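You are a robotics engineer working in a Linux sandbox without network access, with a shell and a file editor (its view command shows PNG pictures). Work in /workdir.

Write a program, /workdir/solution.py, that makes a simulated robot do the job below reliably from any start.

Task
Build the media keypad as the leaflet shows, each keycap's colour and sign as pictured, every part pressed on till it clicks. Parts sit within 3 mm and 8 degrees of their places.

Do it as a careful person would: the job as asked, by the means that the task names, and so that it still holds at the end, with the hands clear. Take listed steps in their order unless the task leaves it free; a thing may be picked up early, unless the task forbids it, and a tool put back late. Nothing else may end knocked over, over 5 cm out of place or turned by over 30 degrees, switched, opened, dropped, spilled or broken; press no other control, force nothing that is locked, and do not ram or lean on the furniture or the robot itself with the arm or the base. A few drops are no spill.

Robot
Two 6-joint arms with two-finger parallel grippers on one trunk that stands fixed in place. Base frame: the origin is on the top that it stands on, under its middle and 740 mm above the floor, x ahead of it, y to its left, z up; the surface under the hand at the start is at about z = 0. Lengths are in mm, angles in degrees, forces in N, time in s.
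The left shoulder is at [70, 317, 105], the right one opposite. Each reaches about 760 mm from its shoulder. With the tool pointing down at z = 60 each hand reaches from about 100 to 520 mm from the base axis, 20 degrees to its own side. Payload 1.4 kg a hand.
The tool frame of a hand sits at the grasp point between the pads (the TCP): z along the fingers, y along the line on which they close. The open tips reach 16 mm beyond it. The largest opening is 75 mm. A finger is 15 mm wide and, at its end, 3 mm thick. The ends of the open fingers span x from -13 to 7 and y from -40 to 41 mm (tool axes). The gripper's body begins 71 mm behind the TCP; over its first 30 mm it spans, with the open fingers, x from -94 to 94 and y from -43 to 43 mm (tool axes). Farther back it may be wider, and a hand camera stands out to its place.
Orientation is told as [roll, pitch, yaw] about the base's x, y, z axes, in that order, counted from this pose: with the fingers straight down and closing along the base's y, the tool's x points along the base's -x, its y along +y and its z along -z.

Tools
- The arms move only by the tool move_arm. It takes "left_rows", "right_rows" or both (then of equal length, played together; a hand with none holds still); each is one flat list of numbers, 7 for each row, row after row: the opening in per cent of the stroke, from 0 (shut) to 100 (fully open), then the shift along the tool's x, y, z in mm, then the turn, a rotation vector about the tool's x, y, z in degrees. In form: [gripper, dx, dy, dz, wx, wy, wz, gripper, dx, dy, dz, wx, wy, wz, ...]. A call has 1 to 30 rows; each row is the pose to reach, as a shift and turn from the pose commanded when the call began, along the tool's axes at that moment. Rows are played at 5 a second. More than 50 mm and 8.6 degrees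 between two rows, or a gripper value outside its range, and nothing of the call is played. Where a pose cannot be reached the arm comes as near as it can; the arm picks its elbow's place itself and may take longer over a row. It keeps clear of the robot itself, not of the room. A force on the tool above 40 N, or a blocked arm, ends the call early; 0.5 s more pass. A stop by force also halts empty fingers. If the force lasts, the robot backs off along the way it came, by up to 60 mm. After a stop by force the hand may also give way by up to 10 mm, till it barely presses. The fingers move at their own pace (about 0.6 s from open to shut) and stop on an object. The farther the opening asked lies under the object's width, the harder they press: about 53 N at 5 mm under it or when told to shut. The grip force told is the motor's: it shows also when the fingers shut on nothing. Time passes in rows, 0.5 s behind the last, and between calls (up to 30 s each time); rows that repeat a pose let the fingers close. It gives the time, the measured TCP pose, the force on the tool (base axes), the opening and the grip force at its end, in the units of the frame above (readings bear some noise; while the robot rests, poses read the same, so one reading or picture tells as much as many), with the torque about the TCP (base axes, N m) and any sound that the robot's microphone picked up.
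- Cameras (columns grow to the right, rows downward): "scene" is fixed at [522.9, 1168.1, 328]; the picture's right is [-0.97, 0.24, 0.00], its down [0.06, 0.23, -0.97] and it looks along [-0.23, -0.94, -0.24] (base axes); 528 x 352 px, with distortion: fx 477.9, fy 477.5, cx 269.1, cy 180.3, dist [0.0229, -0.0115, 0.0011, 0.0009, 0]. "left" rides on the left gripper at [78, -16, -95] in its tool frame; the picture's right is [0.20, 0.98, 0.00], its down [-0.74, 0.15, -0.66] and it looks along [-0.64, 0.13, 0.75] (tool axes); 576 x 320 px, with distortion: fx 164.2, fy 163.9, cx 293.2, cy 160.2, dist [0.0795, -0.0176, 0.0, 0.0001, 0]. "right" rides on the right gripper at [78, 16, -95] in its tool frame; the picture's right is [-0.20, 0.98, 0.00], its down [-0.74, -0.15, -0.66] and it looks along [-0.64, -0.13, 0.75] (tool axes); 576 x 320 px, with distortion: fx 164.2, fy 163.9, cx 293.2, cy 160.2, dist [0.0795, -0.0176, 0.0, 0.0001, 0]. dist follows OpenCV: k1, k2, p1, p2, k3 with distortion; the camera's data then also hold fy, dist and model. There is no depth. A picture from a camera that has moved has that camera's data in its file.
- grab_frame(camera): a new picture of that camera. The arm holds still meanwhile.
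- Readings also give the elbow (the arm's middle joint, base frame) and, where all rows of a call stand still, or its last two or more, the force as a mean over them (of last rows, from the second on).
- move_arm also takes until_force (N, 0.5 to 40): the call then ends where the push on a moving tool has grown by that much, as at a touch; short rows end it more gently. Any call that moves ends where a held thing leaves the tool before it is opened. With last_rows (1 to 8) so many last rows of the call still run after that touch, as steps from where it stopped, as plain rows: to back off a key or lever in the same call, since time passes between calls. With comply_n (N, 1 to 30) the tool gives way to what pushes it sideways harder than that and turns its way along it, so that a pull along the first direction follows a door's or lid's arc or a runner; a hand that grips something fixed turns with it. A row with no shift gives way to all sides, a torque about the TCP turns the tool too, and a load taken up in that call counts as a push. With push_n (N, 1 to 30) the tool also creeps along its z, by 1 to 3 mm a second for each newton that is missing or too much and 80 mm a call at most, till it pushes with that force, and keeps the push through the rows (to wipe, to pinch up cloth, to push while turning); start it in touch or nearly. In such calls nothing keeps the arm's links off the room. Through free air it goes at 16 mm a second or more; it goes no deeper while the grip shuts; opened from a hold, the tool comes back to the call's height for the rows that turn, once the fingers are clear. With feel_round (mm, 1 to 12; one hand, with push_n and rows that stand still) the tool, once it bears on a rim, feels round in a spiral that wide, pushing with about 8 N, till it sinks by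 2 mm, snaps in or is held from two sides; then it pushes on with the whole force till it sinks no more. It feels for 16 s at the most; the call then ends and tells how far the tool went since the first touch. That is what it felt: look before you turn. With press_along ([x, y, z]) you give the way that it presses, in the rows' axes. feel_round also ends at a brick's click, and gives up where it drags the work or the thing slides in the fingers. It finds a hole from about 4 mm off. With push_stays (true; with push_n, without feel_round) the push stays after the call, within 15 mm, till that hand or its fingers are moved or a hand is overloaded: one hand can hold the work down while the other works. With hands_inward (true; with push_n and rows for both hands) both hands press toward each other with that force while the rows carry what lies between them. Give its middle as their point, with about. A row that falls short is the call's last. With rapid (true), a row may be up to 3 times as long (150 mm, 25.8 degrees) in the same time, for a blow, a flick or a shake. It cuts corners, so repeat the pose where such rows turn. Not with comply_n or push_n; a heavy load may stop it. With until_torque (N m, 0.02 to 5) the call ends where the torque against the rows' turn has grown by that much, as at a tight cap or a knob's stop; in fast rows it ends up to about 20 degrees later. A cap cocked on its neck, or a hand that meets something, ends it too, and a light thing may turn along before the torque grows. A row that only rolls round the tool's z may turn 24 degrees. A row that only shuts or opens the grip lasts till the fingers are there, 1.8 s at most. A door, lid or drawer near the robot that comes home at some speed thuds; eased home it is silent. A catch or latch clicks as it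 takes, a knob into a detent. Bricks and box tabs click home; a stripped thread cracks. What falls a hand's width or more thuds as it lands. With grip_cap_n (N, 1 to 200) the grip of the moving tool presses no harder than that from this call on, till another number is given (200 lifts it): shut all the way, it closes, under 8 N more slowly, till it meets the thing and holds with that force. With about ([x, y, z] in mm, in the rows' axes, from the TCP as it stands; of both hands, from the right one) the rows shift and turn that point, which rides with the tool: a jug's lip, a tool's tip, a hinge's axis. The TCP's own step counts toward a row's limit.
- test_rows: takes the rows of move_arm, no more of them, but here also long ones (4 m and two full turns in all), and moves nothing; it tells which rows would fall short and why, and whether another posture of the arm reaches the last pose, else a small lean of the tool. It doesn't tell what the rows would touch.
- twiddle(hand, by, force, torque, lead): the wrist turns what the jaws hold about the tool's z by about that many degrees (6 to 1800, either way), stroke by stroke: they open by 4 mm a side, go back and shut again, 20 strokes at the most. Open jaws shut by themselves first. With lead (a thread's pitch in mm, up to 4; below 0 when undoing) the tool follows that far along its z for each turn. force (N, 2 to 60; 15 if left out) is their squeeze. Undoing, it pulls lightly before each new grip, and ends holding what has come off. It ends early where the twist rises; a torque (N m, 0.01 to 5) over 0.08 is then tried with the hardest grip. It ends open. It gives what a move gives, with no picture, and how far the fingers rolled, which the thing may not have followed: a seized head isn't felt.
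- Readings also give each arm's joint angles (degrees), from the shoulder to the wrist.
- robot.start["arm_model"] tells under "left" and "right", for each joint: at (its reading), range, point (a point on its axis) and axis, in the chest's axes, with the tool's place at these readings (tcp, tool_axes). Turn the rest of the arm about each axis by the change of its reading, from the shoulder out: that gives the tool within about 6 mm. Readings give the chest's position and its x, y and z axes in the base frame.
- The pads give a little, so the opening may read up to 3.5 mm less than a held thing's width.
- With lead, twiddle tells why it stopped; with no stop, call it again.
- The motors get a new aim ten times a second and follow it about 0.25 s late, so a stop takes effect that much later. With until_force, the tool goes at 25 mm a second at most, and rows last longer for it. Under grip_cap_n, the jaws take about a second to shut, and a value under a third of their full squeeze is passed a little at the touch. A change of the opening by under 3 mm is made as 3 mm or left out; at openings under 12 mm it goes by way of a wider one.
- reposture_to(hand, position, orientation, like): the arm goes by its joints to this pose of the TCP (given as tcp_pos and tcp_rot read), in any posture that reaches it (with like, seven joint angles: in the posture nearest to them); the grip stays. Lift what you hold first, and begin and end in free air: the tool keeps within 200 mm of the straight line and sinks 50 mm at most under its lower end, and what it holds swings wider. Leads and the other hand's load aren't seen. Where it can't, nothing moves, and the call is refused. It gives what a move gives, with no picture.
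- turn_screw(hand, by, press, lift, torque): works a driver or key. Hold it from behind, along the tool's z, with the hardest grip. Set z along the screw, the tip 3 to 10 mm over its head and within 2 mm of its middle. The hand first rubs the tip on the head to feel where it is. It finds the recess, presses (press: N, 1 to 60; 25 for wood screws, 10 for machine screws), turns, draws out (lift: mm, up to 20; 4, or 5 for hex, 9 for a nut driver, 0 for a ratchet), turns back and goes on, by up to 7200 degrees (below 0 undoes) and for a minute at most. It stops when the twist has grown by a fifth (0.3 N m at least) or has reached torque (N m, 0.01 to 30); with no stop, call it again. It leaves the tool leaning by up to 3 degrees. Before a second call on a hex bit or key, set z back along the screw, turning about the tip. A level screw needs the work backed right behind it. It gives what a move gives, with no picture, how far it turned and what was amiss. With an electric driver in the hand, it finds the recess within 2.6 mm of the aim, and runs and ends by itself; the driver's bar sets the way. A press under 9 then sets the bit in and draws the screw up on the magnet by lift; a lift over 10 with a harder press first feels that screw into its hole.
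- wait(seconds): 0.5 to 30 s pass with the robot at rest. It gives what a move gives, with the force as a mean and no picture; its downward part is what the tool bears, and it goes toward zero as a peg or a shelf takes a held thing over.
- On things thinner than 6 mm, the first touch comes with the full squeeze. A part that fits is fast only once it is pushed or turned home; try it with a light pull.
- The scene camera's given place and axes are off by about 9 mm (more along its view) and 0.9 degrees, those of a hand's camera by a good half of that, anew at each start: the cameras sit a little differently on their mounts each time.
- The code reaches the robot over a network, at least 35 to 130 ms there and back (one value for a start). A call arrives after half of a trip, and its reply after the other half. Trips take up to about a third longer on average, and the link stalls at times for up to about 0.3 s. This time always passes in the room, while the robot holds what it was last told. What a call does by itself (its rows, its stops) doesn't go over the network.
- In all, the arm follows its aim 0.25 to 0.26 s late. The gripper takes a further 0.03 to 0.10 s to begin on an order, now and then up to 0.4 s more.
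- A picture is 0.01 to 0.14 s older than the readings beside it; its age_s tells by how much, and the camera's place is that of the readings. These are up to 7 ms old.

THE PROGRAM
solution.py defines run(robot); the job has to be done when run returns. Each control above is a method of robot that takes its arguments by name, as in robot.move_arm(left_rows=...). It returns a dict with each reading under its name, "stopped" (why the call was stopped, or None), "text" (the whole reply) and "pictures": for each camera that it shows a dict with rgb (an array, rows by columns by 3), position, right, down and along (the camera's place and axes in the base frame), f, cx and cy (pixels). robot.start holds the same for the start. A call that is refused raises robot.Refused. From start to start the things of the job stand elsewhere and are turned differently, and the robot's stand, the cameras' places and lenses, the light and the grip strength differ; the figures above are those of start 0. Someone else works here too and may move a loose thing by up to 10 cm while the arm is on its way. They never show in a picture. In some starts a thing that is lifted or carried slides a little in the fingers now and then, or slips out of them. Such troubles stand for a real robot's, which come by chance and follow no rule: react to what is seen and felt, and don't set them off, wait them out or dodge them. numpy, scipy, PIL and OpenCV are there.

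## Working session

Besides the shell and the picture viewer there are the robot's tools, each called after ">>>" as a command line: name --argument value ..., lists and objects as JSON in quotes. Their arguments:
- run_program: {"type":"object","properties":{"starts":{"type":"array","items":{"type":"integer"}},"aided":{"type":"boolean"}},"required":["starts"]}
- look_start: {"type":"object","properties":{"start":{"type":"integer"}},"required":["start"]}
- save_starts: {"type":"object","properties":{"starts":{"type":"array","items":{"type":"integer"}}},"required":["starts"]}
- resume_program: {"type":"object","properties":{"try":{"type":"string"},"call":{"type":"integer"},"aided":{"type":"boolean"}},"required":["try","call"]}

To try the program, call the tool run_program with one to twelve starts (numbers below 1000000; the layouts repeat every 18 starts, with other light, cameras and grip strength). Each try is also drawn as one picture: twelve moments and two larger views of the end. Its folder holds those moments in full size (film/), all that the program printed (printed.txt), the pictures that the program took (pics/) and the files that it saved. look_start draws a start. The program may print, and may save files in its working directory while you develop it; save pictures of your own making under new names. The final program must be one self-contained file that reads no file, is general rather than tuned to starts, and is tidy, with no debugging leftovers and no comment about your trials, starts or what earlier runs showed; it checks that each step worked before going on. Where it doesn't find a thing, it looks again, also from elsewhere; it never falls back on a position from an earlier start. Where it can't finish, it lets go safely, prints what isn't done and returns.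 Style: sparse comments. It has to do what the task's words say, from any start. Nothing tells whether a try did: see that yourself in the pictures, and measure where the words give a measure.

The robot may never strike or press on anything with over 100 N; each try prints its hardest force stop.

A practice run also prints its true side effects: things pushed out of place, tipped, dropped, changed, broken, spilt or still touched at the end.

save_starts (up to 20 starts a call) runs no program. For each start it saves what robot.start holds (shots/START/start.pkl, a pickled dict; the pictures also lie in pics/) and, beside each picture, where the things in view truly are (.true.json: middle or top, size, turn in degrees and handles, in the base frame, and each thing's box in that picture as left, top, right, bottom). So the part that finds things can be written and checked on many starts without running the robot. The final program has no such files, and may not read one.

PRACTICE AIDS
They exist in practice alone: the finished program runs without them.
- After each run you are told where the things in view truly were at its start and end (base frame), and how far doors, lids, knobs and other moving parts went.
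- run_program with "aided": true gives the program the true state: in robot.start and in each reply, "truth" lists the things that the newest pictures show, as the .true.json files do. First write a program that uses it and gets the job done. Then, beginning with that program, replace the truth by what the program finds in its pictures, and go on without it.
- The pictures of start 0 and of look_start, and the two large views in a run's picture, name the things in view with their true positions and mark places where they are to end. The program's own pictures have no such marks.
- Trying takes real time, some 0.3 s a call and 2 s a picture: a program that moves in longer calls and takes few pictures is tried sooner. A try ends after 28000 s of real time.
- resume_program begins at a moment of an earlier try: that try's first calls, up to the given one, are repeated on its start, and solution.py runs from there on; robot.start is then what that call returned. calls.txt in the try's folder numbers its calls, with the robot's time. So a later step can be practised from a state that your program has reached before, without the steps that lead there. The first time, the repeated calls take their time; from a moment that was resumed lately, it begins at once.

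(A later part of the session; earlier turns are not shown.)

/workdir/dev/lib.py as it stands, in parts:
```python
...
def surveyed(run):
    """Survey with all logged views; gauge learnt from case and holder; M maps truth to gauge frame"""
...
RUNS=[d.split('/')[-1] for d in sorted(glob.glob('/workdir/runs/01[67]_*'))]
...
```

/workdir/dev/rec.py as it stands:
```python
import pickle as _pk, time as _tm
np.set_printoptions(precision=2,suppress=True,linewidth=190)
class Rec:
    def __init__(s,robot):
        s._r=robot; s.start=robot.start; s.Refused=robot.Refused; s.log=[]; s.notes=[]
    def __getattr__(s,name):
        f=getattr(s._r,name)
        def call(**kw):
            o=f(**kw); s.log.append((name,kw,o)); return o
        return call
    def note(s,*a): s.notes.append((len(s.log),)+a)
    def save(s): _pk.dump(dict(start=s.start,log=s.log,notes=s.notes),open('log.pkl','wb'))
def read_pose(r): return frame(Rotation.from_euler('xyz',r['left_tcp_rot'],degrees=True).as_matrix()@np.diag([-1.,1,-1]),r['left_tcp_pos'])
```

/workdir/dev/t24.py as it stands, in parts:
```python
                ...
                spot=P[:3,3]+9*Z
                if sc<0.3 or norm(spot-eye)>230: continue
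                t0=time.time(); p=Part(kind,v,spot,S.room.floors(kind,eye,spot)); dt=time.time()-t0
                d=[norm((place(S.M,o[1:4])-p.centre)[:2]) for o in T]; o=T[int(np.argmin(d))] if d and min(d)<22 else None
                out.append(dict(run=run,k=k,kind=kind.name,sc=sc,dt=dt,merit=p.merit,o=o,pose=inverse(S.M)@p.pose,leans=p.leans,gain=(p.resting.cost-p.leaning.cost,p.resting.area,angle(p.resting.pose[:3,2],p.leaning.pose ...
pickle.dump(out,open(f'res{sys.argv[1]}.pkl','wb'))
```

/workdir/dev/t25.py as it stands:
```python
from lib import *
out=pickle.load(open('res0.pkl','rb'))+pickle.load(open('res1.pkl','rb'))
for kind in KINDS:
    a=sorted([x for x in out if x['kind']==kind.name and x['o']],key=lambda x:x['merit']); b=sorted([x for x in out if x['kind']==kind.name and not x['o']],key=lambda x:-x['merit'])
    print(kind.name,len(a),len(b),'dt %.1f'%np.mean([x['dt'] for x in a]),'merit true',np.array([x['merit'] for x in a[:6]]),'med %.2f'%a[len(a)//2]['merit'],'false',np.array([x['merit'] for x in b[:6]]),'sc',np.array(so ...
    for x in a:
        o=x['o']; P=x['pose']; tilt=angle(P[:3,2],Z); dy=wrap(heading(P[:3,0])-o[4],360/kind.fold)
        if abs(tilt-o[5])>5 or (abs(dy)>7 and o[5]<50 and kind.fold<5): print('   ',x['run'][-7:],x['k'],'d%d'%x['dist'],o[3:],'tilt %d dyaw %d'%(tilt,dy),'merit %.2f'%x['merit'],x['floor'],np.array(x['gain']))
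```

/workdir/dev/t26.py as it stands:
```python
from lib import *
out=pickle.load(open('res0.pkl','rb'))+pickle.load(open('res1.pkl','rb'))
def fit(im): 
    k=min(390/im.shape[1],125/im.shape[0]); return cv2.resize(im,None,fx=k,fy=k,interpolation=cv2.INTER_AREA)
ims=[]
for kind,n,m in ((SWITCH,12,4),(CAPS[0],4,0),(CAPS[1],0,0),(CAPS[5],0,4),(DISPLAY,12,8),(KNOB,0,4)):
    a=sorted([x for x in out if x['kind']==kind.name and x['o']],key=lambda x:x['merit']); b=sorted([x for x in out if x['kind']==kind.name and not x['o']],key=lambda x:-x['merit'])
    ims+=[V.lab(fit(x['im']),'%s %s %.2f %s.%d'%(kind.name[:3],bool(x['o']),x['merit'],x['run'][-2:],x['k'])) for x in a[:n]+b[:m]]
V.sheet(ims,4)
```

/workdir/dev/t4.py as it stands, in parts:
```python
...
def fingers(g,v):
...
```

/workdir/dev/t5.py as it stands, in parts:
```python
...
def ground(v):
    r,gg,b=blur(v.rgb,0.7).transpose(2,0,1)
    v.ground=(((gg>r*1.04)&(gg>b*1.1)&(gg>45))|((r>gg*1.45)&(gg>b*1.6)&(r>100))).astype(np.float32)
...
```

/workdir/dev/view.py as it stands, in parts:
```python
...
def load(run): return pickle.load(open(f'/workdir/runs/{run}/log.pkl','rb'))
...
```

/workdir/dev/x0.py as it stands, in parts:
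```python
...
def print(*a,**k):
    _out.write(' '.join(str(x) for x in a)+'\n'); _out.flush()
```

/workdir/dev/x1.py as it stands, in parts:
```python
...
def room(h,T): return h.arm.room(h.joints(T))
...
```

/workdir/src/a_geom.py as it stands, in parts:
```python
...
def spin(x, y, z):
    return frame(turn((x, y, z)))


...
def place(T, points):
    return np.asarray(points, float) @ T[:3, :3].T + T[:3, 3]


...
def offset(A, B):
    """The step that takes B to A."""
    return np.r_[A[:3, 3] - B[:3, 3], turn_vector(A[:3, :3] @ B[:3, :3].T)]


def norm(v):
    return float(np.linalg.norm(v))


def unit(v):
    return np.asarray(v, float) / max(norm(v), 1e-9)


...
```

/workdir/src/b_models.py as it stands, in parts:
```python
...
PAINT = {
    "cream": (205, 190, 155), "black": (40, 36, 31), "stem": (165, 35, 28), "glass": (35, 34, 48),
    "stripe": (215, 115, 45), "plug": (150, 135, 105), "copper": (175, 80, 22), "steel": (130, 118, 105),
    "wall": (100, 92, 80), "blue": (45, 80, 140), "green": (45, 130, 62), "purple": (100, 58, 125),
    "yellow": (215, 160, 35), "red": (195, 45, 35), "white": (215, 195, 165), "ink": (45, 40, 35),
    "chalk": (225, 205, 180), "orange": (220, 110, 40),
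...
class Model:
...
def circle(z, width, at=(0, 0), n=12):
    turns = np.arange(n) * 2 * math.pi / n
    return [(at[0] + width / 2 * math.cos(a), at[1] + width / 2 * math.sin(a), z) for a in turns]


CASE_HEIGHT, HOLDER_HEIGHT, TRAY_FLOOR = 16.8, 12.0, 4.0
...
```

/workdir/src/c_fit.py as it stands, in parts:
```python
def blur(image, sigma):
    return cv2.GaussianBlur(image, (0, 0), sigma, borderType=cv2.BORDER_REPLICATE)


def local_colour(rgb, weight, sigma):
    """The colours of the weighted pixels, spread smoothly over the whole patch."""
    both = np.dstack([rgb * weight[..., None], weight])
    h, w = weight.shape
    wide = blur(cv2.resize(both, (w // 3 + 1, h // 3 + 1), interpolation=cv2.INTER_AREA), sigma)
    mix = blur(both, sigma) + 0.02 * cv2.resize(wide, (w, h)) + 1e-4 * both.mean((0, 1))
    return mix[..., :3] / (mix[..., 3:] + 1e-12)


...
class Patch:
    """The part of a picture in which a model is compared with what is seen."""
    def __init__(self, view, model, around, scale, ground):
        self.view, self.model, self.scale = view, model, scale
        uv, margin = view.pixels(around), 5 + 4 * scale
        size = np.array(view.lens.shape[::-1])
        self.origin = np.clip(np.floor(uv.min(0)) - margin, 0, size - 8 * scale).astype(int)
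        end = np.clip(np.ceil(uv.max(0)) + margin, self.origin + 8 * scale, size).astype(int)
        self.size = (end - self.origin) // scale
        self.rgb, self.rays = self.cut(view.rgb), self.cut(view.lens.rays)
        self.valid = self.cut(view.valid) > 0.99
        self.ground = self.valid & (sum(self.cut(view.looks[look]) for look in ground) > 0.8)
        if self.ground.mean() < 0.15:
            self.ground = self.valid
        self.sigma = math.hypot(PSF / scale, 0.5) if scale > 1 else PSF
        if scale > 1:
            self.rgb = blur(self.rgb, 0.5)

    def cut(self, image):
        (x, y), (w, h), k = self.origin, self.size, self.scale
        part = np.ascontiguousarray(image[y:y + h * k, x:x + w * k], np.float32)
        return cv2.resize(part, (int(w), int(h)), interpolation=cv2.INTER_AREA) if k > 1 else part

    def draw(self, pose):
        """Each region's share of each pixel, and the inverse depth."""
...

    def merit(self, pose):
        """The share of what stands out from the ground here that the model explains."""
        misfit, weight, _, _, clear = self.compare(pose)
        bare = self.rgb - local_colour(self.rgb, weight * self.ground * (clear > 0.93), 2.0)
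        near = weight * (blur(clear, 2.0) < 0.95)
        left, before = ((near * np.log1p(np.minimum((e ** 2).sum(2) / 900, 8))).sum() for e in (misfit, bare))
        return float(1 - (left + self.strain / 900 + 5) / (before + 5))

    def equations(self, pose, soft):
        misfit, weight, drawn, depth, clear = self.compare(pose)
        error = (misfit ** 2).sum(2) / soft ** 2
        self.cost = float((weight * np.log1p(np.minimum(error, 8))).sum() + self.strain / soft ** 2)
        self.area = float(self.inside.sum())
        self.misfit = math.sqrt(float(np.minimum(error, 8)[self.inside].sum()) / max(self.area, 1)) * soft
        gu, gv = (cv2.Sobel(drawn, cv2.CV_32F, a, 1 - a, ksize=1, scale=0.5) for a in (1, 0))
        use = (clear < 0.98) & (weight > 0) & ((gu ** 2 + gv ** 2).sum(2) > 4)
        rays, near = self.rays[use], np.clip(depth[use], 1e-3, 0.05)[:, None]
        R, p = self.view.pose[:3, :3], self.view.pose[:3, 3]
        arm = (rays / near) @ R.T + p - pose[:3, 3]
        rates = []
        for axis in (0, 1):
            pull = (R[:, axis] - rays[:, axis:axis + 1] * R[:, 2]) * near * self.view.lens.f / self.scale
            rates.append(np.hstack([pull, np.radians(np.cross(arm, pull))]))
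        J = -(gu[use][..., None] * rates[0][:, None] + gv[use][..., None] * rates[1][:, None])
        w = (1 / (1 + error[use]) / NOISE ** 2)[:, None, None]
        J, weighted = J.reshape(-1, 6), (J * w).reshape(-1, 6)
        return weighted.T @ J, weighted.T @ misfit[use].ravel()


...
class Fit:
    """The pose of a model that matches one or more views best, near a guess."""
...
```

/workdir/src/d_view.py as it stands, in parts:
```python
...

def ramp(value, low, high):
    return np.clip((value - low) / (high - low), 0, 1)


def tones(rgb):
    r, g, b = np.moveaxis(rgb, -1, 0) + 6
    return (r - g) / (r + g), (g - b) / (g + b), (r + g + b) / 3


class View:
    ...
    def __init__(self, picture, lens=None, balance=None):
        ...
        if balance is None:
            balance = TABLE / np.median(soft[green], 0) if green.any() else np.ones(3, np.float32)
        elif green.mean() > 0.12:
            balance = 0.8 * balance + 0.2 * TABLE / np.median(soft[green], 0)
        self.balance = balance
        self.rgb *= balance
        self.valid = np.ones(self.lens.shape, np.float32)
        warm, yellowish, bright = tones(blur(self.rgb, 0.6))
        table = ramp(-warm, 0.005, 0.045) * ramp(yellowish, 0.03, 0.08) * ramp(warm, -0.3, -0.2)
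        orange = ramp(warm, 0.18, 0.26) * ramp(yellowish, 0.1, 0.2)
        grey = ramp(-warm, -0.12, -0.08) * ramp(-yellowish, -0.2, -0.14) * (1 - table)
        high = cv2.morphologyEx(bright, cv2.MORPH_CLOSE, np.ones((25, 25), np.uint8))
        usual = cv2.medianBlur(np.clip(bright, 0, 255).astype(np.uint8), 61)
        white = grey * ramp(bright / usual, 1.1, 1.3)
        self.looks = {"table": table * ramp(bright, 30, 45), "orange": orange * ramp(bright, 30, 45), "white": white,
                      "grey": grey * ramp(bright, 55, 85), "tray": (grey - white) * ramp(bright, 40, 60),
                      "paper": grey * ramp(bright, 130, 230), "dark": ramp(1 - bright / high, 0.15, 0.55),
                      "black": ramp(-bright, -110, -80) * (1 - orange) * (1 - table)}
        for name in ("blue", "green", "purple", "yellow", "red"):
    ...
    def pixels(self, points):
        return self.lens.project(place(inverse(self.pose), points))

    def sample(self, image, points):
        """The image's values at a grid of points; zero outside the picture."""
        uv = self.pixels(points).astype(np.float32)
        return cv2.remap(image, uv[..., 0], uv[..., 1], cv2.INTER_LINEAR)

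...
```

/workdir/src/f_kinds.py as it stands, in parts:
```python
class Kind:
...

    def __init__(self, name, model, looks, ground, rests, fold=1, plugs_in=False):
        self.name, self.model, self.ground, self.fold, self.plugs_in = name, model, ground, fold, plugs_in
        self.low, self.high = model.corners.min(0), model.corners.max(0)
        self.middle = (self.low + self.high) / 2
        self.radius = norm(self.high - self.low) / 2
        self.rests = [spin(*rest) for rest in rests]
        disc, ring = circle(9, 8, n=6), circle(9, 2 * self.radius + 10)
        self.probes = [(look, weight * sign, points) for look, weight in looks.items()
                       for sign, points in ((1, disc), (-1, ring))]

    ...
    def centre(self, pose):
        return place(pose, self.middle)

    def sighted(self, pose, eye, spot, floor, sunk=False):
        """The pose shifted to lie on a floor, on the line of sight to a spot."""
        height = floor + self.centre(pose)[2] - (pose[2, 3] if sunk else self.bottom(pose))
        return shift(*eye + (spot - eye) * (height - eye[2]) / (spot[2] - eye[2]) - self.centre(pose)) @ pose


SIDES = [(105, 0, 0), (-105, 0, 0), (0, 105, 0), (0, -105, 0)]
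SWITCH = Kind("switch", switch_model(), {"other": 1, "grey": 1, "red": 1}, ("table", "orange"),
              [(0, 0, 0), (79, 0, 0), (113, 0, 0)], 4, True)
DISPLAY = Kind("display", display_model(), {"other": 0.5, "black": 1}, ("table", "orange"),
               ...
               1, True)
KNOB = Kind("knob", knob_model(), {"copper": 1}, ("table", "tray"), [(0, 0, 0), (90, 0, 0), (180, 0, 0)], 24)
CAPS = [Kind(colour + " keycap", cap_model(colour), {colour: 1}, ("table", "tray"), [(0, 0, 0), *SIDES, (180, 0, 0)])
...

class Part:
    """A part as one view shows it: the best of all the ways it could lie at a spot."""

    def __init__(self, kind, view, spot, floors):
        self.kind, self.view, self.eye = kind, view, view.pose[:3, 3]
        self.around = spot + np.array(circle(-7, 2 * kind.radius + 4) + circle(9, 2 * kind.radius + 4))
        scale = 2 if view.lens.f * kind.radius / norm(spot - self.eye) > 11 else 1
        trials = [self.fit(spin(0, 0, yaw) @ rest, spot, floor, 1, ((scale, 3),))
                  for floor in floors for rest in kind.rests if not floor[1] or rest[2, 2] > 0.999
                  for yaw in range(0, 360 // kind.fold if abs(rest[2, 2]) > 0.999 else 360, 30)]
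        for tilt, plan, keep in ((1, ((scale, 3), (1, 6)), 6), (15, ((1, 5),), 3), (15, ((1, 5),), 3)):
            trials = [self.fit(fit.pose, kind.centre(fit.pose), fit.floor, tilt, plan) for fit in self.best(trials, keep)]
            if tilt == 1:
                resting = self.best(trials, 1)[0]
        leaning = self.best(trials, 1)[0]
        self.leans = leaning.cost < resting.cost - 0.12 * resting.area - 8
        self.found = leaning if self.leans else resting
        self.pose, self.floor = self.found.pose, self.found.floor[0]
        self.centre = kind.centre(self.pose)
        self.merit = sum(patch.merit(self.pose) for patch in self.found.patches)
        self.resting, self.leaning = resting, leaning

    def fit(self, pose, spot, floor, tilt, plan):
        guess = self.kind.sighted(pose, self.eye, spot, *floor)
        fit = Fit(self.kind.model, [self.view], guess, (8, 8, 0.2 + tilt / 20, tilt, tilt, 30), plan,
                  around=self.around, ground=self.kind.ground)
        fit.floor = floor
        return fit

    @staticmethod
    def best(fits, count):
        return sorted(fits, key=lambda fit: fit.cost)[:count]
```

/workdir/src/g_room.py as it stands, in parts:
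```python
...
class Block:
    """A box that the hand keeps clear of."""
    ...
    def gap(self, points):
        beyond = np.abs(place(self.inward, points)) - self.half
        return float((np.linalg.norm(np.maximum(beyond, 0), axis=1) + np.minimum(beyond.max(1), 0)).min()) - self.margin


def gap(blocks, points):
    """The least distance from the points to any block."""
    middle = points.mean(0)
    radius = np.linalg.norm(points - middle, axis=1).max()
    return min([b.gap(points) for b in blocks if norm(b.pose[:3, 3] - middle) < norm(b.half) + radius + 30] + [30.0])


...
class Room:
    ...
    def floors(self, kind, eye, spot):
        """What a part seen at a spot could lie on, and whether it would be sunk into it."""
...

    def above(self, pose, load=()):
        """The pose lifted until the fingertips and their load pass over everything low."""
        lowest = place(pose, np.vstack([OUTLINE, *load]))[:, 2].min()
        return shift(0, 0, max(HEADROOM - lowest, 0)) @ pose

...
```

View /workdir/dev/v.png

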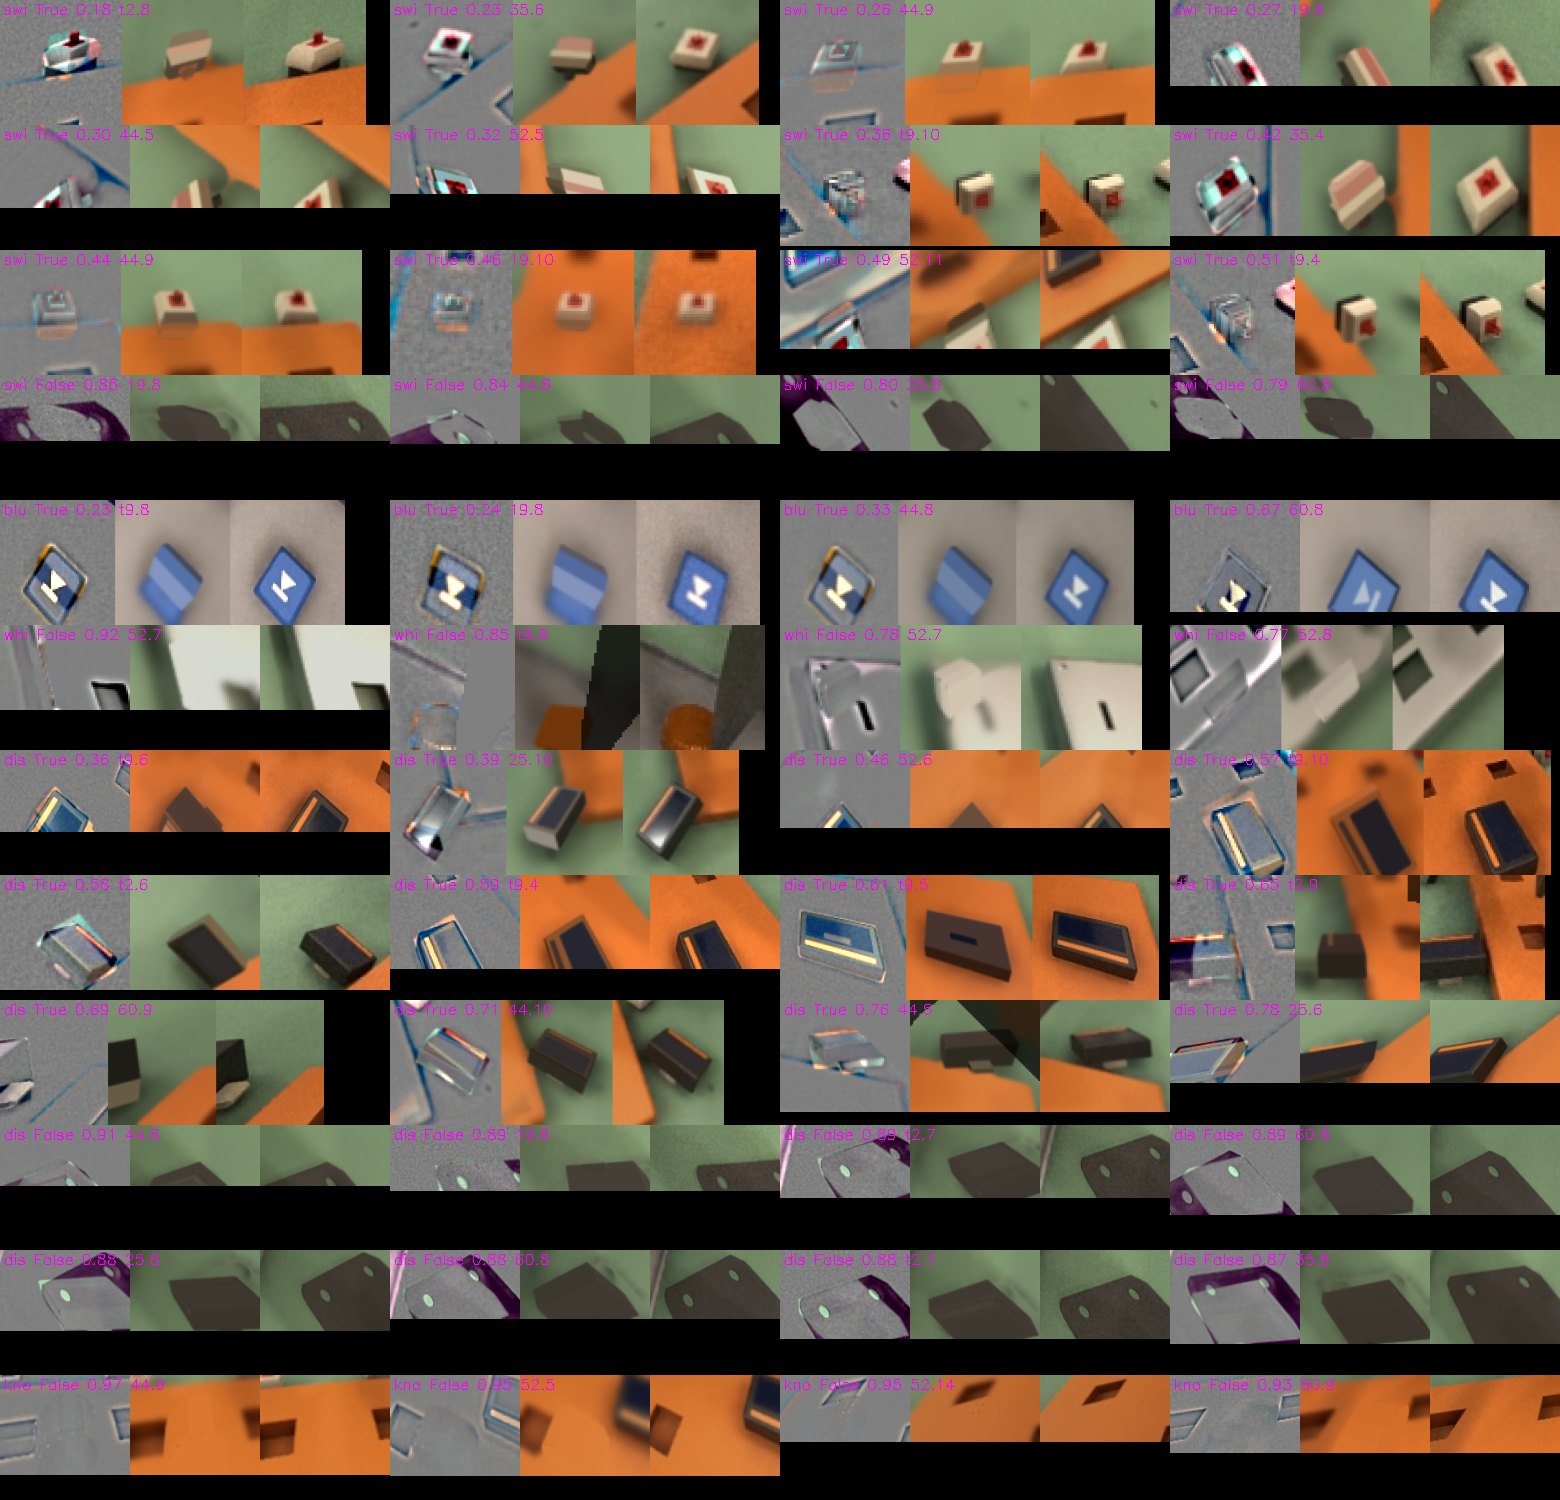

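```bash
cd /workdir; python - <<'E'
p='src/c_fit.py'; s=open(p).read()
a=s.index('    def merit(self'); b=s.index('    def equations')
s=s[:a]+'''    def suits(self, name):
        """For each pixel: 1 where it has a material's colour, less where another, -1 where it is ground."""
        if name not in self.suited:
            colour = np.array(PAINT[name], np.float32)
            shade = np.clip(self.rgb @ colour / (colour @ colour), 0.45, 1.5)[..., None]
            apart = np.linalg.norm(self.rgb - shade * colour, axis=2) / (np.linalg.norm(self.rgb, axis=2) + 50)
            self.suited[name] = ((1 - self.bare) * (1.2 + 0.8 * ramp(-apart, -0.25, -0.1)) - 1) * self.valid
        return self.suited[name]

    def slide(self, pose, reach):
        """The best match of the model's colours within some pixels, and the shift that gives it."""
        shares = {}
        for (name, _), share in self.draw(pose)[0].items():
            shares[name] = shares.get(name, 0) + share
        scores = sum(cv2.matchTemplate(np.pad(self.suits(name), reach), share, cv2.TM_CCORR)
                     for name, share in shares.items()) + np.zeros((2 * reach + 1,) * 2)
        return scores.max(), (np.array(np.unravel_index(scores.argmax(), scores.shape)[::-1]) - reach) * self.scale

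    def merit(self, pose):
        """How well the model's colours suit, less what stands out around it."""
        covered = 1 - self.draw(pose)[1]
        rim = (blur(covered, 3.0) > 0.03) & (blur(covered, 1.0) < 0.03) & self.valid
        return self.slide(pose, 0)[0] / (covered.sum() + 5) - (1 - self.bare)[rim].sum() / (rim.sum() + 1)

'''+s[b:]
s=s.replace('''        self.ground = self.valid & (sum(self.cut(view.looks[look]) for look in ground) > 0.8)
''','''        self.bare, self.suited = np.minimum(sum(self.cut(view.looks[look]) for look in ground), 1), {}
        self.ground = self.valid & (self.bare > 0.8)
''')
s=s.replace('''def local_colour(''','''def ramp(value, low, high):
    return np.clip((value - low) / (high - low), 0, 1)


def local_colour(''')
open(p,'w').write(s)
p='src/d_view.py'; s=open(p).read()
s=s.replace('''def ramp(value, low, high):
    return np.clip((value - low) / (high - low), 0, 1)


''','')
s=s.replace('''    def sample(self''','''    def beneath(self, pixel, height):
        """The point at that height which a pixel shows."""
        ray = self.pose[:3, :3] @ cv2.getRectSubPix(self.lens.rays, (1, 1), tuple(map(float, pixel)))[0, 0]
        return self.pose[:3, 3] + ray * (height - self.pose[2, 3]) / min(ray[2], -0.05)

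    def shows(self, points):
        """The share of the points that are in the picture and not behind the fingers."""
        return float(self.sample(self.valid, np.array(points)[None]).mean())

    def sample(self''')
open(p,'w').write(s)
p='src/f_kinds.py'; s=open(p).read()
s=s[:s.index('class Part')]
s=s.replace('looks, ground, rests','looks, rests').replace('''self.ground, self.fold, self.plugs_in = name, model, ground, fold''','''self.fold, self.plugs_in = name, model, fold''')
s=s.replace(''' ("table", "orange"),
''','\n').replace(''' ("table", "tray"),''','')
s=s.replace('[(0, 0, 0), (90, 0, 0), (180, 0, 0)], 24','[(0, 0, 0), (90, 0, 0)], 24')
s+='''class Part:
    """A part as one view shows it: the best of all the ways it could lie at a spot."""

    def __init__(self, kind, view, spot, floors):
        self.kind, self.view, self.eye, self.leans = kind, view, view.pose[:3, 3], False
        self.ground = ["table"] + ["orange"] * (kind is not KNOB)
        self.ground += ["tray"] * any(height in (TRAY_FLOOR, CASE_HEIGHT) for height, _ in floors)
        self.around = spot + np.array(circle(-7, 2 * kind.radius + 10) + circle(9, 2 * kind.radius + 10))
        patch = Patch(view, kind.model, self.around, 1, self.ground)
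        reach = int(view.lens.f * 0.6 * kind.radius / norm(spot - self.eye)) + 1
        self.trials = []
        for floor, rest in itertools.product(floors, kind.rests):
            flat = abs(rest[2, 2]) > 0.999
            for yaw in range(0, 360 // kind.fold if flat else 360, 15) if flat or not floor[1] else ():
                pose = kind.sighted(spin(0, 0, yaw) @ rest, self.eye, spot, *floor)
                score, step = patch.slide(pose, reach)
                pose = kind.sighted(pose, self.eye, view.beneath(view.pixels(spot) + step, spot[2]), *floor)
                self.trials.append((score, pose, floor))
        self.trials.sort(key=lambda trial: -trial[0])
        self.take(*self.trials[0][1:], patch)

    def take(self, pose, floor, patch):
        self.pose, self.floor, self.centre, self.merit = pose, floor, self.kind.centre(pose), patch.merit(pose)
        self.block = Block(pose, self.kind.low, self.kind.high)

    def fit(self, pose, floor, tilt, plan):
        guess = self.kind.sighted(pose, self.eye, self.kind.centre(pose), *floor)
        fit = Fit(self.kind.model, [self.view], guess, (8, 8, 0.2 + tilt / 20, tilt, tilt, 30), plan,
                  around=self.around, ground=self.ground)
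        fit.floor = floor
        fit.cost -= 0.5 * fit.patches[0].slide(fit.pose, 0)[0]
        return fit

    def refine(self):
        """Fits the likeliest different poses closely, at rest and leaning."""
        chosen = []
        for _, pose, floor in self.trials:
            if len(chosen) < 10 and all(floor != other or norm(offset(pose, near)[3:]) > 25 for near, other in chosen):
                chosen.append((pose, floor))
        fits = sorted((self.fit(*trial, 1, ((1, 8),)) for trial in chosen), key=lambda fit: fit.cost)
        resting = fits[0]
        for _ in range(2):
            fits = [self.fit(fit.pose, fit.floor, 15, ((1, 6),)) for fit in fits[:4]]
        leaning = min(fits, key=lambda fit: fit.cost)
        self.leans = leaning.cost < resting.cost - 0.12 * resting.area - 8
        self.found = leaning if self.leans else resting
        self.resting, self.leaning = resting, leaning
        self.take(self.found.pose, self.found.floor, self.found.patches[0])
        return self
'''
open(p,'w').write(s)
p='dev/t24.py'; s=open(p).read()
s=s.replace("if sc<0.3 or norm(spot-eye)>230: continue","if sc<0.3 or norm(spot-eye)>230 or v.shows(spot+circle(0,2*kind.radius))<.75: continue")
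s=s.replace("S.room.floors(kind,eye,spot)); dt=time.time()-t0","S.room.floors(kind,eye,spot)); m0=p.merit\n                if m0<0.15 and not any(norm((place(S.M,o[1:4])-p.centre)[:2])<22 for o in T): continue\n                p.refine(); dt=time.time()-t0")
s=s.replace("merit=p.merit,","merit=p.merit,m0=m0,")
s=s.replace("p=Part(kind,v,spot","p=Part(kind,S.room.unhidden(v,spot),spot")
open(p,'w').write(s)
p='src/g_room.py'; s=open(p).read()
s=s.replace('''    def above(self, pose''','''    def unhidden(self, view, spot):
        """The view without those pixels of the holder that may lie in front of a spot beside it."""
        if "holder" not in self.low or not -5 < self.low["holder"][0].gap([spot * (1, 1, 0.6)]) < 30:
            return view
        view, rays = copy.copy(view), view.lens.rays @ view.pose[:3, :3].T
        distance = np.hypot(rays[..., 0], rays[..., 1]) * (HOLDER_HEIGHT - view.pose[2, 3]) / np.minimum(rays[..., 2], -0.05)
        nearer = distance < norm((spot - view.pose[:3, 3])[:2]) + 3
        orange = cv2.morphologyEx(np.uint8(view.looks["orange"] > 0.5), cv2.MORPH_OPEN, np.ones((5, 5), np.uint8))
        view.valid = view.valid * ~(nearer & (cv2.dilate(orange, np.ones((3, 3), np.uint8)) > 0))
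        return view

    def above(self, pose''')
open(p,'w').write(s)
p='src/a_geom.py'; s=open(p).read(); s='import copy\n'+s; open(p,'w').write(s)
E
sed -i "s/'sc',np.array(sorted(x\['sc'\] for x in a)\[:3\]))/'m0',np.array(sorted(x['m0'] for x in a)[:4]))/" dev/t25.py
cd dev; time (python t24.py 0 & python t24.py 1; wait); python t25.py; python t26.py
```

```text
switch 84 12 dt 0.7 merit true [0.22 0.28 0.31 0.32 0.33 0.36] med 0.67 false [0.38 0.35 0.32 0.3  0.28 0.16] m0 [0.17 0.3  0.31 0.32]
    start35 10 d201 (9.0, 132.0, 11) tilt 1 dyaw -12 merit 0.56 (0, False) [ 11.88 207.    11.66]
    start35 5 d178 (9.0, 132.0, 11) tilt 3 dyaw -3 merit 0.57 (0, False) [ 16.58 356.    10.01]
blue keycap 12 0 dt 0.6 merit true [-0.9  -0.88 -0.83 -0.83 -0.82 -0.82] med -0.82 false [] m0 [-0.85 -0.83 -0.83 -0.82]
    start44 8 d140 (9.0, -138.0, 0) tilt 98 dyaw -91 merit -0.90 (4.0, False) [ 227.39 1009.      6.62]
    _start9 8 d138 (9.0, -129.0, 0) tilt 98 dyaw -90 merit -0.88 (4.0, False) [186.59 953.     3.18]
    start19 8 d141 (9.0, -119.0, 0) tilt 101 dyaw -157 merit -0.83 (4.0, False) [160.69 881.    57.24]
    start35 8 d145 (9.0, -133.0, 0) tilt 103 dyaw -94 merit -0.83 (4.0, False) [103.29 812.     9.94]
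    _start2 7 d148 (9.0, -139.0, 0) tilt 98 dyaw 3 merit -0.82 (4.0, False) [170.86 786.    13.8 ]
    start44 7 d174 (9.0, -138.0, 0) tilt 104 dyaw -26 merit -0.82 (4.0, False) [-29.55 448.    28.9 ]
    start60 7 d163 (9.0, -145.0, 0) tilt 106 dyaw 8 merit -0.82 (4.0, False) [ -3.48 536.     3.94]
    start25 8 d153 (9.0, -147.0, 0) tilt 96 dyaw 134 merit -0.80 (4.0, False) [156.26 756.     9.63]
    start35 7 d173 (9.0, -133.0, 0) tilt 105 dyaw -63 merit -0.80 (4.0, False) [-21.55 398.     5.29]
    start25 7 d174 (9.0, -147.0, 0) tilt 106 dyaw 2 merit -0.75 (4.0, False) [-76.73 560.    18.17]
    _start9 7 d160 (9.0, -129.0, 0) tilt 105 dyaw 176 merit -0.74 (4.0, False) [-52.8 600.   20. ]
    start19 7 d164 (9.0, -119.0, 0) tilt 103 dyaw -15 merit -0.73 (4.0, False) [-71.   633.    19.99]
green keycap 6 0 dt 0.5 merit true [-0.07 -0.07  0.04  0.07  0.11  0.24] med 0.07 false [] m0 [0.03 0.08 0.11 0.19]
    start44 7 d208 (9.0, -138.0, 0) tilt 103 dyaw -78 merit -0.07 (4.0, False) [ -0.88 386.    59.55]
    start60 7 d189 (9.0, -145.0, 0) tilt 101 dyaw -82 merit -0.07 (4.0, False) [-14.35 391.     8.4 ]
    start35 7 d195 (9.0, -133.0, 0) tilt 105 dyaw 21 merit 0.04 (4.0, False) [  7.85 280.     7.52]
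    start19 7 d193 (9.0, -119.0, 0) tilt 103 dyaw 101 merit 0.07 (4.0, False) [  6.32 564.    19.81]
    start25 7 d205 (9.0, -147.0, 0) tilt 103 dyaw -22 merit 0.11 (4.0, False) [ 49.77 418.    12.44]
    _start9 7 d192 (9.0, -129.0, 0) tilt 103 dyaw 63 merit 0.24 (4.0, False) [-18.35 436.    15.59]
purple keycap 12 0 dt 0.5 merit true [0.83 0.83 0.83 0.86 0.86 0.86] med 0.87 false [] m0 [0.8  0.8  0.82 0.83]
yellow keycap 13 0 dt 0.4 merit true [0.82 0.85 0.85 0.86 0.86 0.86] med 0.86 false [] m0 [0.86 0.86 0.86 0.87]
red keycap 6 0 dt 0.6 merit true [0.65 0.67 0.68 0.7  0.73 0.73] med 0.70 false [] m0 [0.64 0.65 0.68 0.69]
white keycap 13 91 dt 0.5 merit true [0.25 0.27 0.28 0.29 0.34 0.38] med 0.39 false [0.72 0.71 0.67 0.67 0.64 0.64] m0 [0.25 0.29 0.3  0.35]
    start60 8 d148 (9.0, -145.0, 0) tilt 111 dyaw 89 merit 0.25 (4.0, False) [107.11 893.     5.62]
    start35 7 d192 (9.0, -133.0, 0) tilt 179 dyaw -176 merit 0.27 (4.0, False) [ 49.66 410.     3.92]
    start35 8 d153 (9.0, -133.0, 0) tilt 110 dyaw 90 merit 0.28 (4.0, False) [ 36.13 735.     8.55]
    start44 7 d201 (9.0, -138.0, 0) tilt 107 dyaw 3 merit 0.29 (4.0, False) [ 36.38 305.     8.31]
    start60 7 d183 (9.0, -145.0, 0) tilt 105 dyaw 1 merit 0.34 (4.0, False) [  4.92 351.     0.22]
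    start25 8 d163 (9.0, -147.0, 0) tilt 93 dyaw 0 merit 0.38 (4.0, False) [ 67.29 612.     4.7 ]
    _start9 7 d182 (9.0, -129.0, 0) tilt 107 dyaw 5 merit 0.39 (4.0, False) [ 13.28 359.     3.39]
    start25 7 d195 (9.0, -147.0, 0) tilt 105 dyaw 5 merit 0.39 (4.0, False) [ 19.23 342.     1.04]
    _start2 7 d155 (9.0, -139.0, 0) tilt 93 dyaw -178 merit 0.41 (4.0, False) [ 46.71 600.     5.1 ]
    start44 8 d149 (9.0, -138.0, 0) tilt 95 dyaw 0 merit 0.44 (4.0, False) [ 40.15 746.     3.48]
    start19 7 d185 (9.0, -119.0, 0) tilt 105 dyaw 5 merit 0.48 (4.0, False) [ 15.2  386.     2.66]
    _start9 8 d148 (9.0, -129.0, 0) tilt 97 dyaw -4 merit 0.49 (4.0, False) [ 77.66 695.     3.53]
    start19 8 d147 (9.0, -119.0, 0) tilt 97 dyaw 179 merit 0.58 (4.0, False) [217.06 886.     4.22]
display 20 4 dt 1.6 merit true [0.12 0.22 0.33 0.35 0.41 0.42] med 0.54 false [0.54 0.36 0.26 0.14] m0 [-0.    0.02  0.2   0.34]
    start25 6 d166 (10.0, 178.0, 24) tilt 72 dyaw 0 merit 0.12 (12.0, False) [ 752.92 2902.     14.96]
    _start9 10 d168 (14.0, -121.0, 0) tilt 178 dyaw 179 merit 0.22 (12.0, False) [  48.13 1389.     80.8 ]
knob 9 28 dt 0.4 merit true [0.87 0.88 0.9  0.91 0.92 0.93] med 0.92 false [0.58 0.51 0.4  0.38 0.35 0.34] m0 [0.84 0.89 0.89 0.9 ]
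real	4m7.245s
user	7m43.177s
sys	0m2.826s
```

View /workdir/dev/v.png

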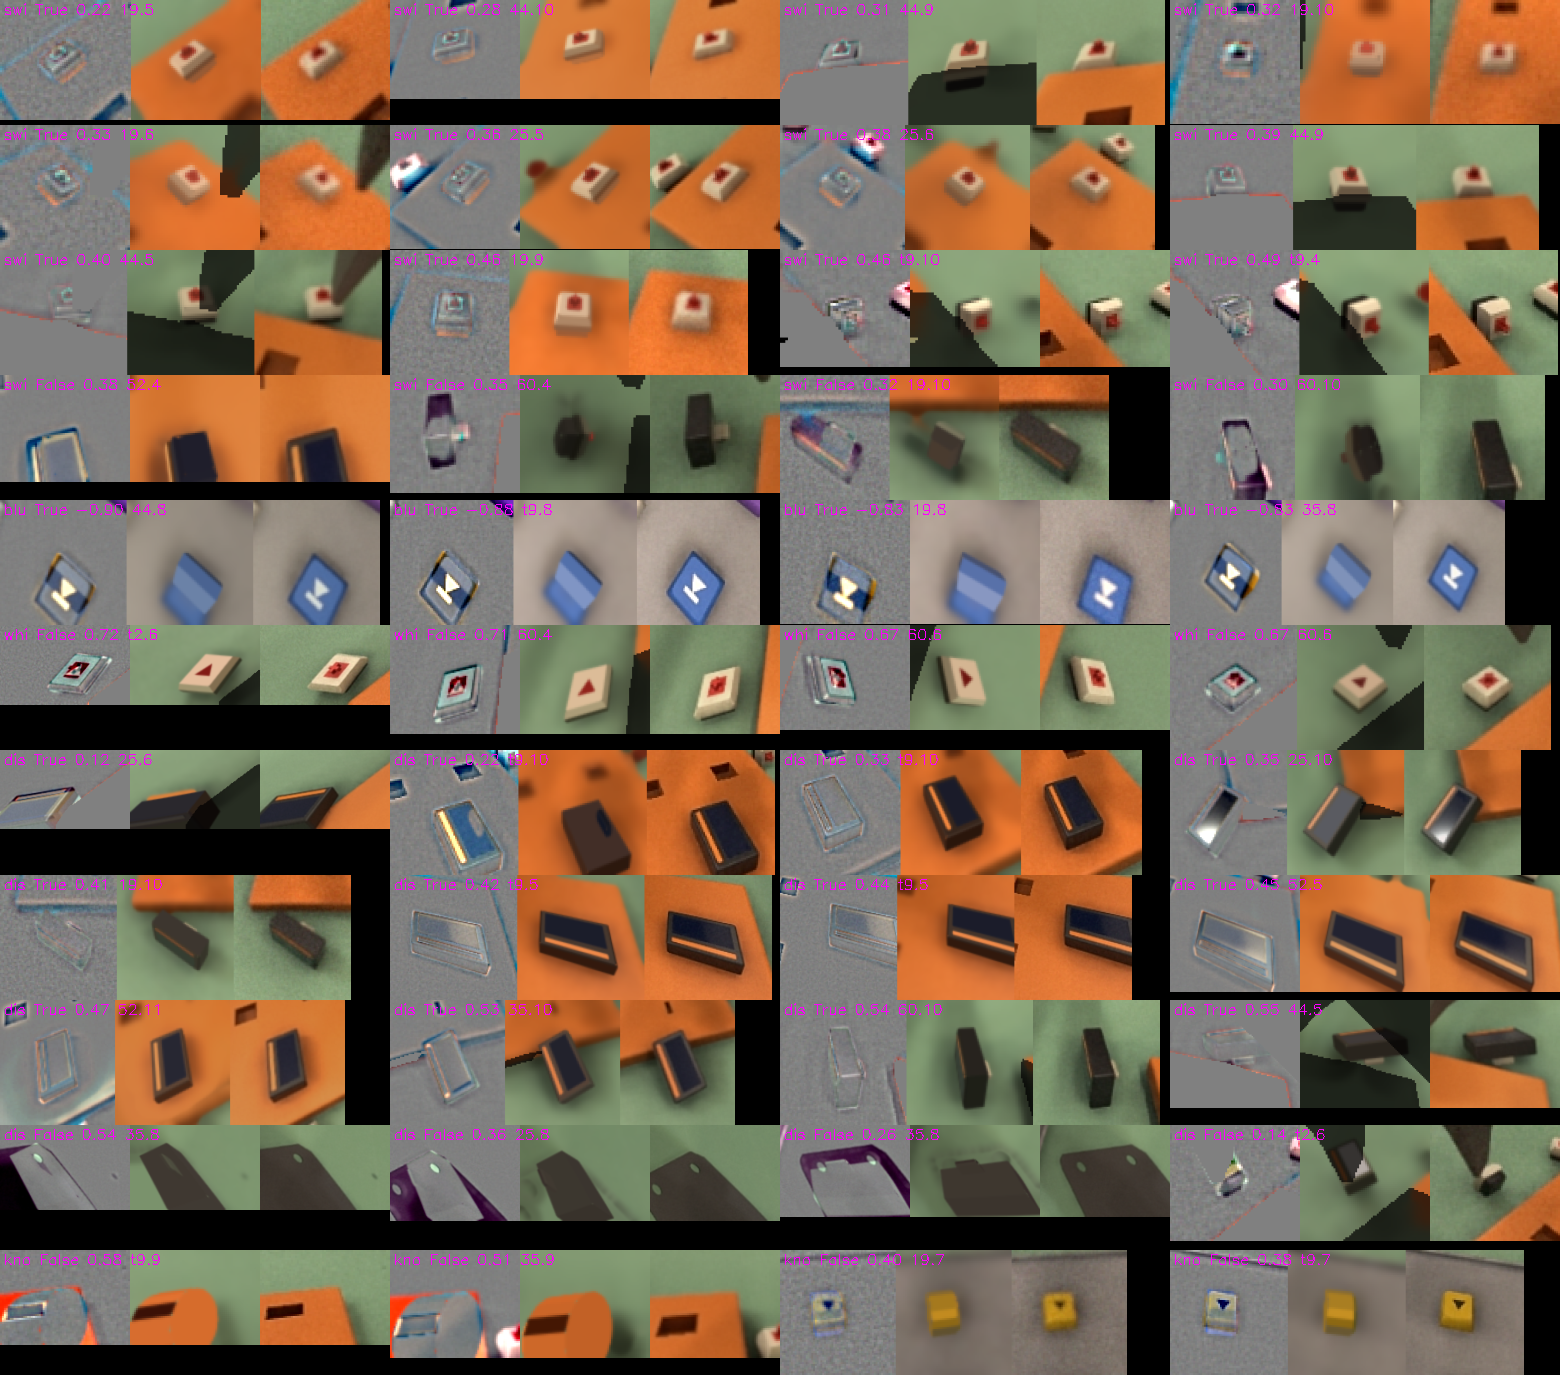

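```bash
cd /workdir; python - <<'E'
p='src/d_view.py'; s=open(p).read()
s=s.replace("ramp(warm, -0.3, -0.2)","ramp(warm, -0.24, -0.17)")
s=s.replace("grey = ramp(-warm, -0.12, -0.08) * ramp(-yellowish, -0.2, -0.14) * (1 - table)","grey = ramp(-abs(warm - 0.02), -0.1, -0.06) * ramp(-abs(yellowish - 0.06), -0.14, -0.08) * (1 - table)")
open(p,'w').write(s)
p='src/c_fit.py'; s=open(p).read()
s=s.replace('''            self.suited[name] = ((1 - self.bare) * (1.2 + 0.8 * ramp(-apart, -0.25, -0.1)) - 1) * self.valid
''','''            alike = ramp(-apart, -0.3, -0.1)
            doubtful = alike * {"stripe": 1, "white": 0.7}.get(name, 0)
            self.suited[name] = ((1 - self.bare) * (1.1 * alike - 0.1) + self.bare * (doubtful - 1)) * self.valid
''')
s=s.replace('''        return self.slide(pose, 0)[0] / (covered.sum() + 5) -''','''        return self.slide(pose, 0)[0] / ((covered * (0.3 + 0.7 * self.valid)).sum() + 5) -''')
open(p,'w').write(s)
p='src/f_kinds.py'; s=open(p).read()
s=s.replace('''        self.low, self.high = model''','''        self.upper = Model([piece for piece in model.pieces if piece.high[2] > 0])
        self.low, self.high = model''')
s=s[:s.index('class Part')]
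s+='''class Part:
    """A part as one view shows it: the best of all the ways it could lie at a spot."""

    def __init__(self, kind, view, spot, floors):
        self.kind, self.view, self.eye, self.leans = kind, view, view.pose[:3, 3], False
        self.ground = ["table"] + ["orange"] * (kind is not KNOB)
        self.ground += ["tray"] * any(height in (TRAY_FLOOR, CASE_HEIGHT) for height, _ in floors)
        self.around = spot + np.array(circle(-7, 2 * kind.radius + 10) + circle(9, 2 * kind.radius + 10))
        reach = int(view.lens.f * 0.6 * kind.radius / norm(spot - self.eye)) + 1
        self.trials = []
        for floor in floors:
            patch = Patch(view, self.model(floor), self.around, 1, self.ground)
            for rest in kind.rests:
                flat = abs(rest[2, 2]) > 0.999
                for yaw in range(0, 360 // kind.fold if flat else 360, 15) if rest[2, 2] > 0.999 or not floor[1] else ():
                    pose = kind.sighted(spin(0, 0, yaw) @ rest, self.eye, spot, *floor)
                    score, step = patch.slide(pose, reach)
                    pose = kind.sighted(pose, self.eye, view.beneath(view.pixels(spot) + step, spot[2]), *floor)
                    self.trials.append((score, pose, floor, patch))
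        self.trials.sort(key=lambda trial: -trial[0])
        self.take(*self.trials[0][1:])

    def model(self, floor):
        return self.kind.upper if floor[1] else self.kind.model

    def take(self, pose, floor, patch):
        self.pose, self.floor, self.centre, self.merit = pose, floor, self.kind.centre(pose), patch.merit(pose)
        self.block = Block(pose, self.kind.low, self.kind.high)

    def fit(self, pose, floor, tilt, plan):
        guess = self.kind.sighted(pose, self.eye, self.kind.centre(pose), *floor)
        fit = Fit(self.model(floor), [self.view], guess, (8, 8, 0.2 + tilt / 20, tilt, tilt, 30), plan,
                  around=self.around, ground=self.ground)
        fit.floor = floor
        fit.cost += 0.1 * fit.area * (fit.pose[2, 2] < 0.8) - 0.5 * fit.patches[0].slide(fit.pose, 0)[0]
        return fit

    def refine(self):
        """Fits the likeliest different poses closely, at rest and leaning."""
        chosen = []
        for upright in (True, False):
            group = []
            for _, pose, floor, _ in self.trials:
                if len(group) < 6 and (pose[2, 2] > 0.8) == upright and all(
                        floor != other or norm(offset(pose, near)[3:]) > 25 for near, other in group):
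                    group.append((pose, floor))
            chosen += group
        fits = sorted((self.fit(*trial, 1, ((1, 8),)) for trial in chosen), key=lambda fit: fit.cost)
        resting = fits[0]
        for _ in range(2):
            fits = [self.fit(fit.pose, fit.floor, 15, ((1, 6),)) for fit in fits[:4]]
        leaning = min(fits, key=lambda fit: fit.cost)
        self.leans = leaning.cost < resting.cost - 0.12 * resting.area - 8
        self.found = leaning if self.leans else resting
        self.resting, self.leaning = resting, leaning
        self.take(self.found.pose, self.found.floor, self.found.patches[0])
        return self
'''
open(p,'w').write(s)
E
cd dev; time (python t24.py 0 & python t24.py 1; wait); python t25.py; python t26.py
```

```text
switch 84 10 dt 0.6 merit true [0.42 0.44 0.48 0.5  0.5  0.51] med 0.68 false [0.3  0.26 0.25 0.21 0.2  0.14] m0 [0.43 0.48 0.51 0.51]
    start35 10 d201 (9.0, 132.0, 11) tilt 1 dyaw -12 merit 0.60 (0, False) [ 10.08 207.    11.18]
    start35 5 d178 (9.0, 132.0, 11) tilt 3 dyaw -3 merit 0.66 (0, False) [ 16.84 356.    10.01]
blue keycap 12 0 dt 0.6 merit true [0.7  0.74 0.74 0.76 0.78 0.79] med 0.81 false [] m0 [0.67 0.67 0.68 0.69]
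green keycap 6 0 dt 0.5 merit true [0.09 0.1  0.18 0.2  0.26 0.34] med 0.20 false [] m0 [0.22 0.28 0.28 0.3 ]
purple keycap 12 0 dt 0.5 merit true [0.86 0.88 0.88 0.9  0.9  0.91] med 0.91 false [] m0 [0.84 0.85 0.85 0.86]
yellow keycap 13 0 dt 0.5 merit true [0.8  0.83 0.83 0.84 0.84 0.84] med 0.85 false [] m0 [0.85 0.86 0.86 0.87]
red keycap 6 0 dt 0.6 merit true [0.6  0.63 0.64 0.65 0.68 0.7 ] med 0.65 false [] m0 [0.59 0.6  0.63 0.64]
white keycap 13 87 dt 0.6 merit true [0.32 0.33 0.36 0.39 0.39 0.4 ] med 0.41 false [0.71 0.69 0.67 0.66 0.65 0.64] m0 [0.44 0.44 0.45 0.46]
    _start9 7 d182 (9.0, -129.0, 0) tilt 1 dyaw 93 merit 0.36 (4.0, False) [  2.06 467.     3.  ]
display 20 4 dt 1.5 merit true [0.19 0.26 0.39 0.4  0.41 0.43] med 0.57 false [0.52 0.36 0.2  0.02] m0 [0.05 0.06 0.13 0.28]
    start25 6 d166 (10.0, 178.0, 24) tilt 72 dyaw 0 merit 0.19 (12.0, False) [ 728.53 2902.     14.96]
knob 9 28 dt 0.4 merit true [0.86 0.88 0.9  0.91 0.92 0.92] med 0.92 false [0.55 0.5  0.38 0.37 0.36 0.34] m0 [0.83 0.88 0.89 0.9 ]
real	3m58.963s
user	7m19.094s
sys	0m2.967s
```

```bash
cd /workdir; cat > dev/t27.py <<'E'
from lib import *
out=pickle.load(open('res0.pkl','rb'))+pickle.load(open('res1.pkl','rb'))
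for kind in CAPS+[KNOB]:
    c=[]
    for x in out:
        if x['kind']==kind.name and x['o']:
            im=x['im']; w=im.shape[1]//3; real=im[:,2*w:].reshape(-1,3).astype(float); P=np.array(PAINT.get(kind.name.split()[0],PAINT['copper']),float)
            d=np.linalg.norm(real/np.linalg.norm(real,axis=1,keepdims=True)-unit(P),axis=1); k=int(len(d)*0.06); c.append(np.median(real[np.argsort(d)[:k]],0))
    c=np.array(c); print(kind.name,np.median(c,0),np.array(tones(c)).min(1),np.array(tones(c)).max(1))
for run in RUNS[:8]:
    S=surveyed(run); a=[]
    for v in S.views:
        m=cv2.erode(np.uint8((v.looks['table']>.3)*v.valid),np.ones((7,7)))>0; w,y,b=tones(blur(v.rgb,.6)); a.append(np.c_[w[m],y[m],b[m]])
    a=np.vstack(a); print(run,np.percentile(a,[.1,2,50,98,99.9],axis=0).T.ravel())
E
cd dev; python t27.py
```

```text
blue keycap [ 69.   97.5 149. ] [-0.18 -0.23 80.67] [ -0.15  -0.18 133.67]
green keycap [ 54.  114.5  59. ] [-0.36  0.28 68.33] [-0.3   0.31 92.67]
purple keycap [113.5  72.5 128. ] [ 0.2  -0.29 91.33] [  0.23  -0.23 122.67]
yellow keycap [201. 158.  34.] [  0.12   0.55 118.33] [  0.14   0.62 153.67]
red keycap [149.25  43.    36.  ] [ 0.47  0.07 69.67] [  0.54   0.09 101.33]
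white keycap [168. 151. 131.] [  0.04   0.06 125.33] [  0.06   0.08 195.  ]
knob [189.  96.  22.] [ 0.31  0.55 62.67] [  0.33   0.61 131.67]
016_start2 [ -0.1   -0.09  -0.07  -0.06  -0.05   0.11   0.12   0.14   0.16   0.17  71.95  95.68 135.22 159.1  167.41]
016_start9 [ -0.1   -0.09  -0.08  -0.06  -0.05   0.11   0.12   0.14   0.15   0.16  55.1   97.76 135.16 159.64 165.42]
017_start19 [ -0.1   -0.09  -0.07  -0.06  -0.05   0.1    0.11   0.14   0.16   0.17  62.37  98.66 139.25 158.15 163.01]
017_start25 [ -0.1   -0.09  -0.08  -0.07  -0.06   0.11   0.12   0.14   0.16   0.17  68.52  98.78 138.08 161.69 169.52]
017_start28 [ -0.09  -0.09  -0.08  -0.07  -0.06   0.12   0.12   0.14   0.15   0.17  60.42 100.93 137.02 158.17 163.51]
017_start35 [ -0.09  -0.09  -0.08  -0.06  -0.06   0.12   0.12   0.14   0.15   0.16  71.21 103.33 137.93 156.22 162.15]
017_start40 [ -0.09  -0.09  -0.08  -0.06  -0.05   0.11   0.12   0.14   0.15   0.16  63.59 101.13 143.49 167.29 169.94]
017_start44 [ -0.09  -0.09  -0.08  -0.06  -0.05   0.12   0.13   0.14   0.16   0.16  60.53  97.26 142.11 163.1  166.  ]
```

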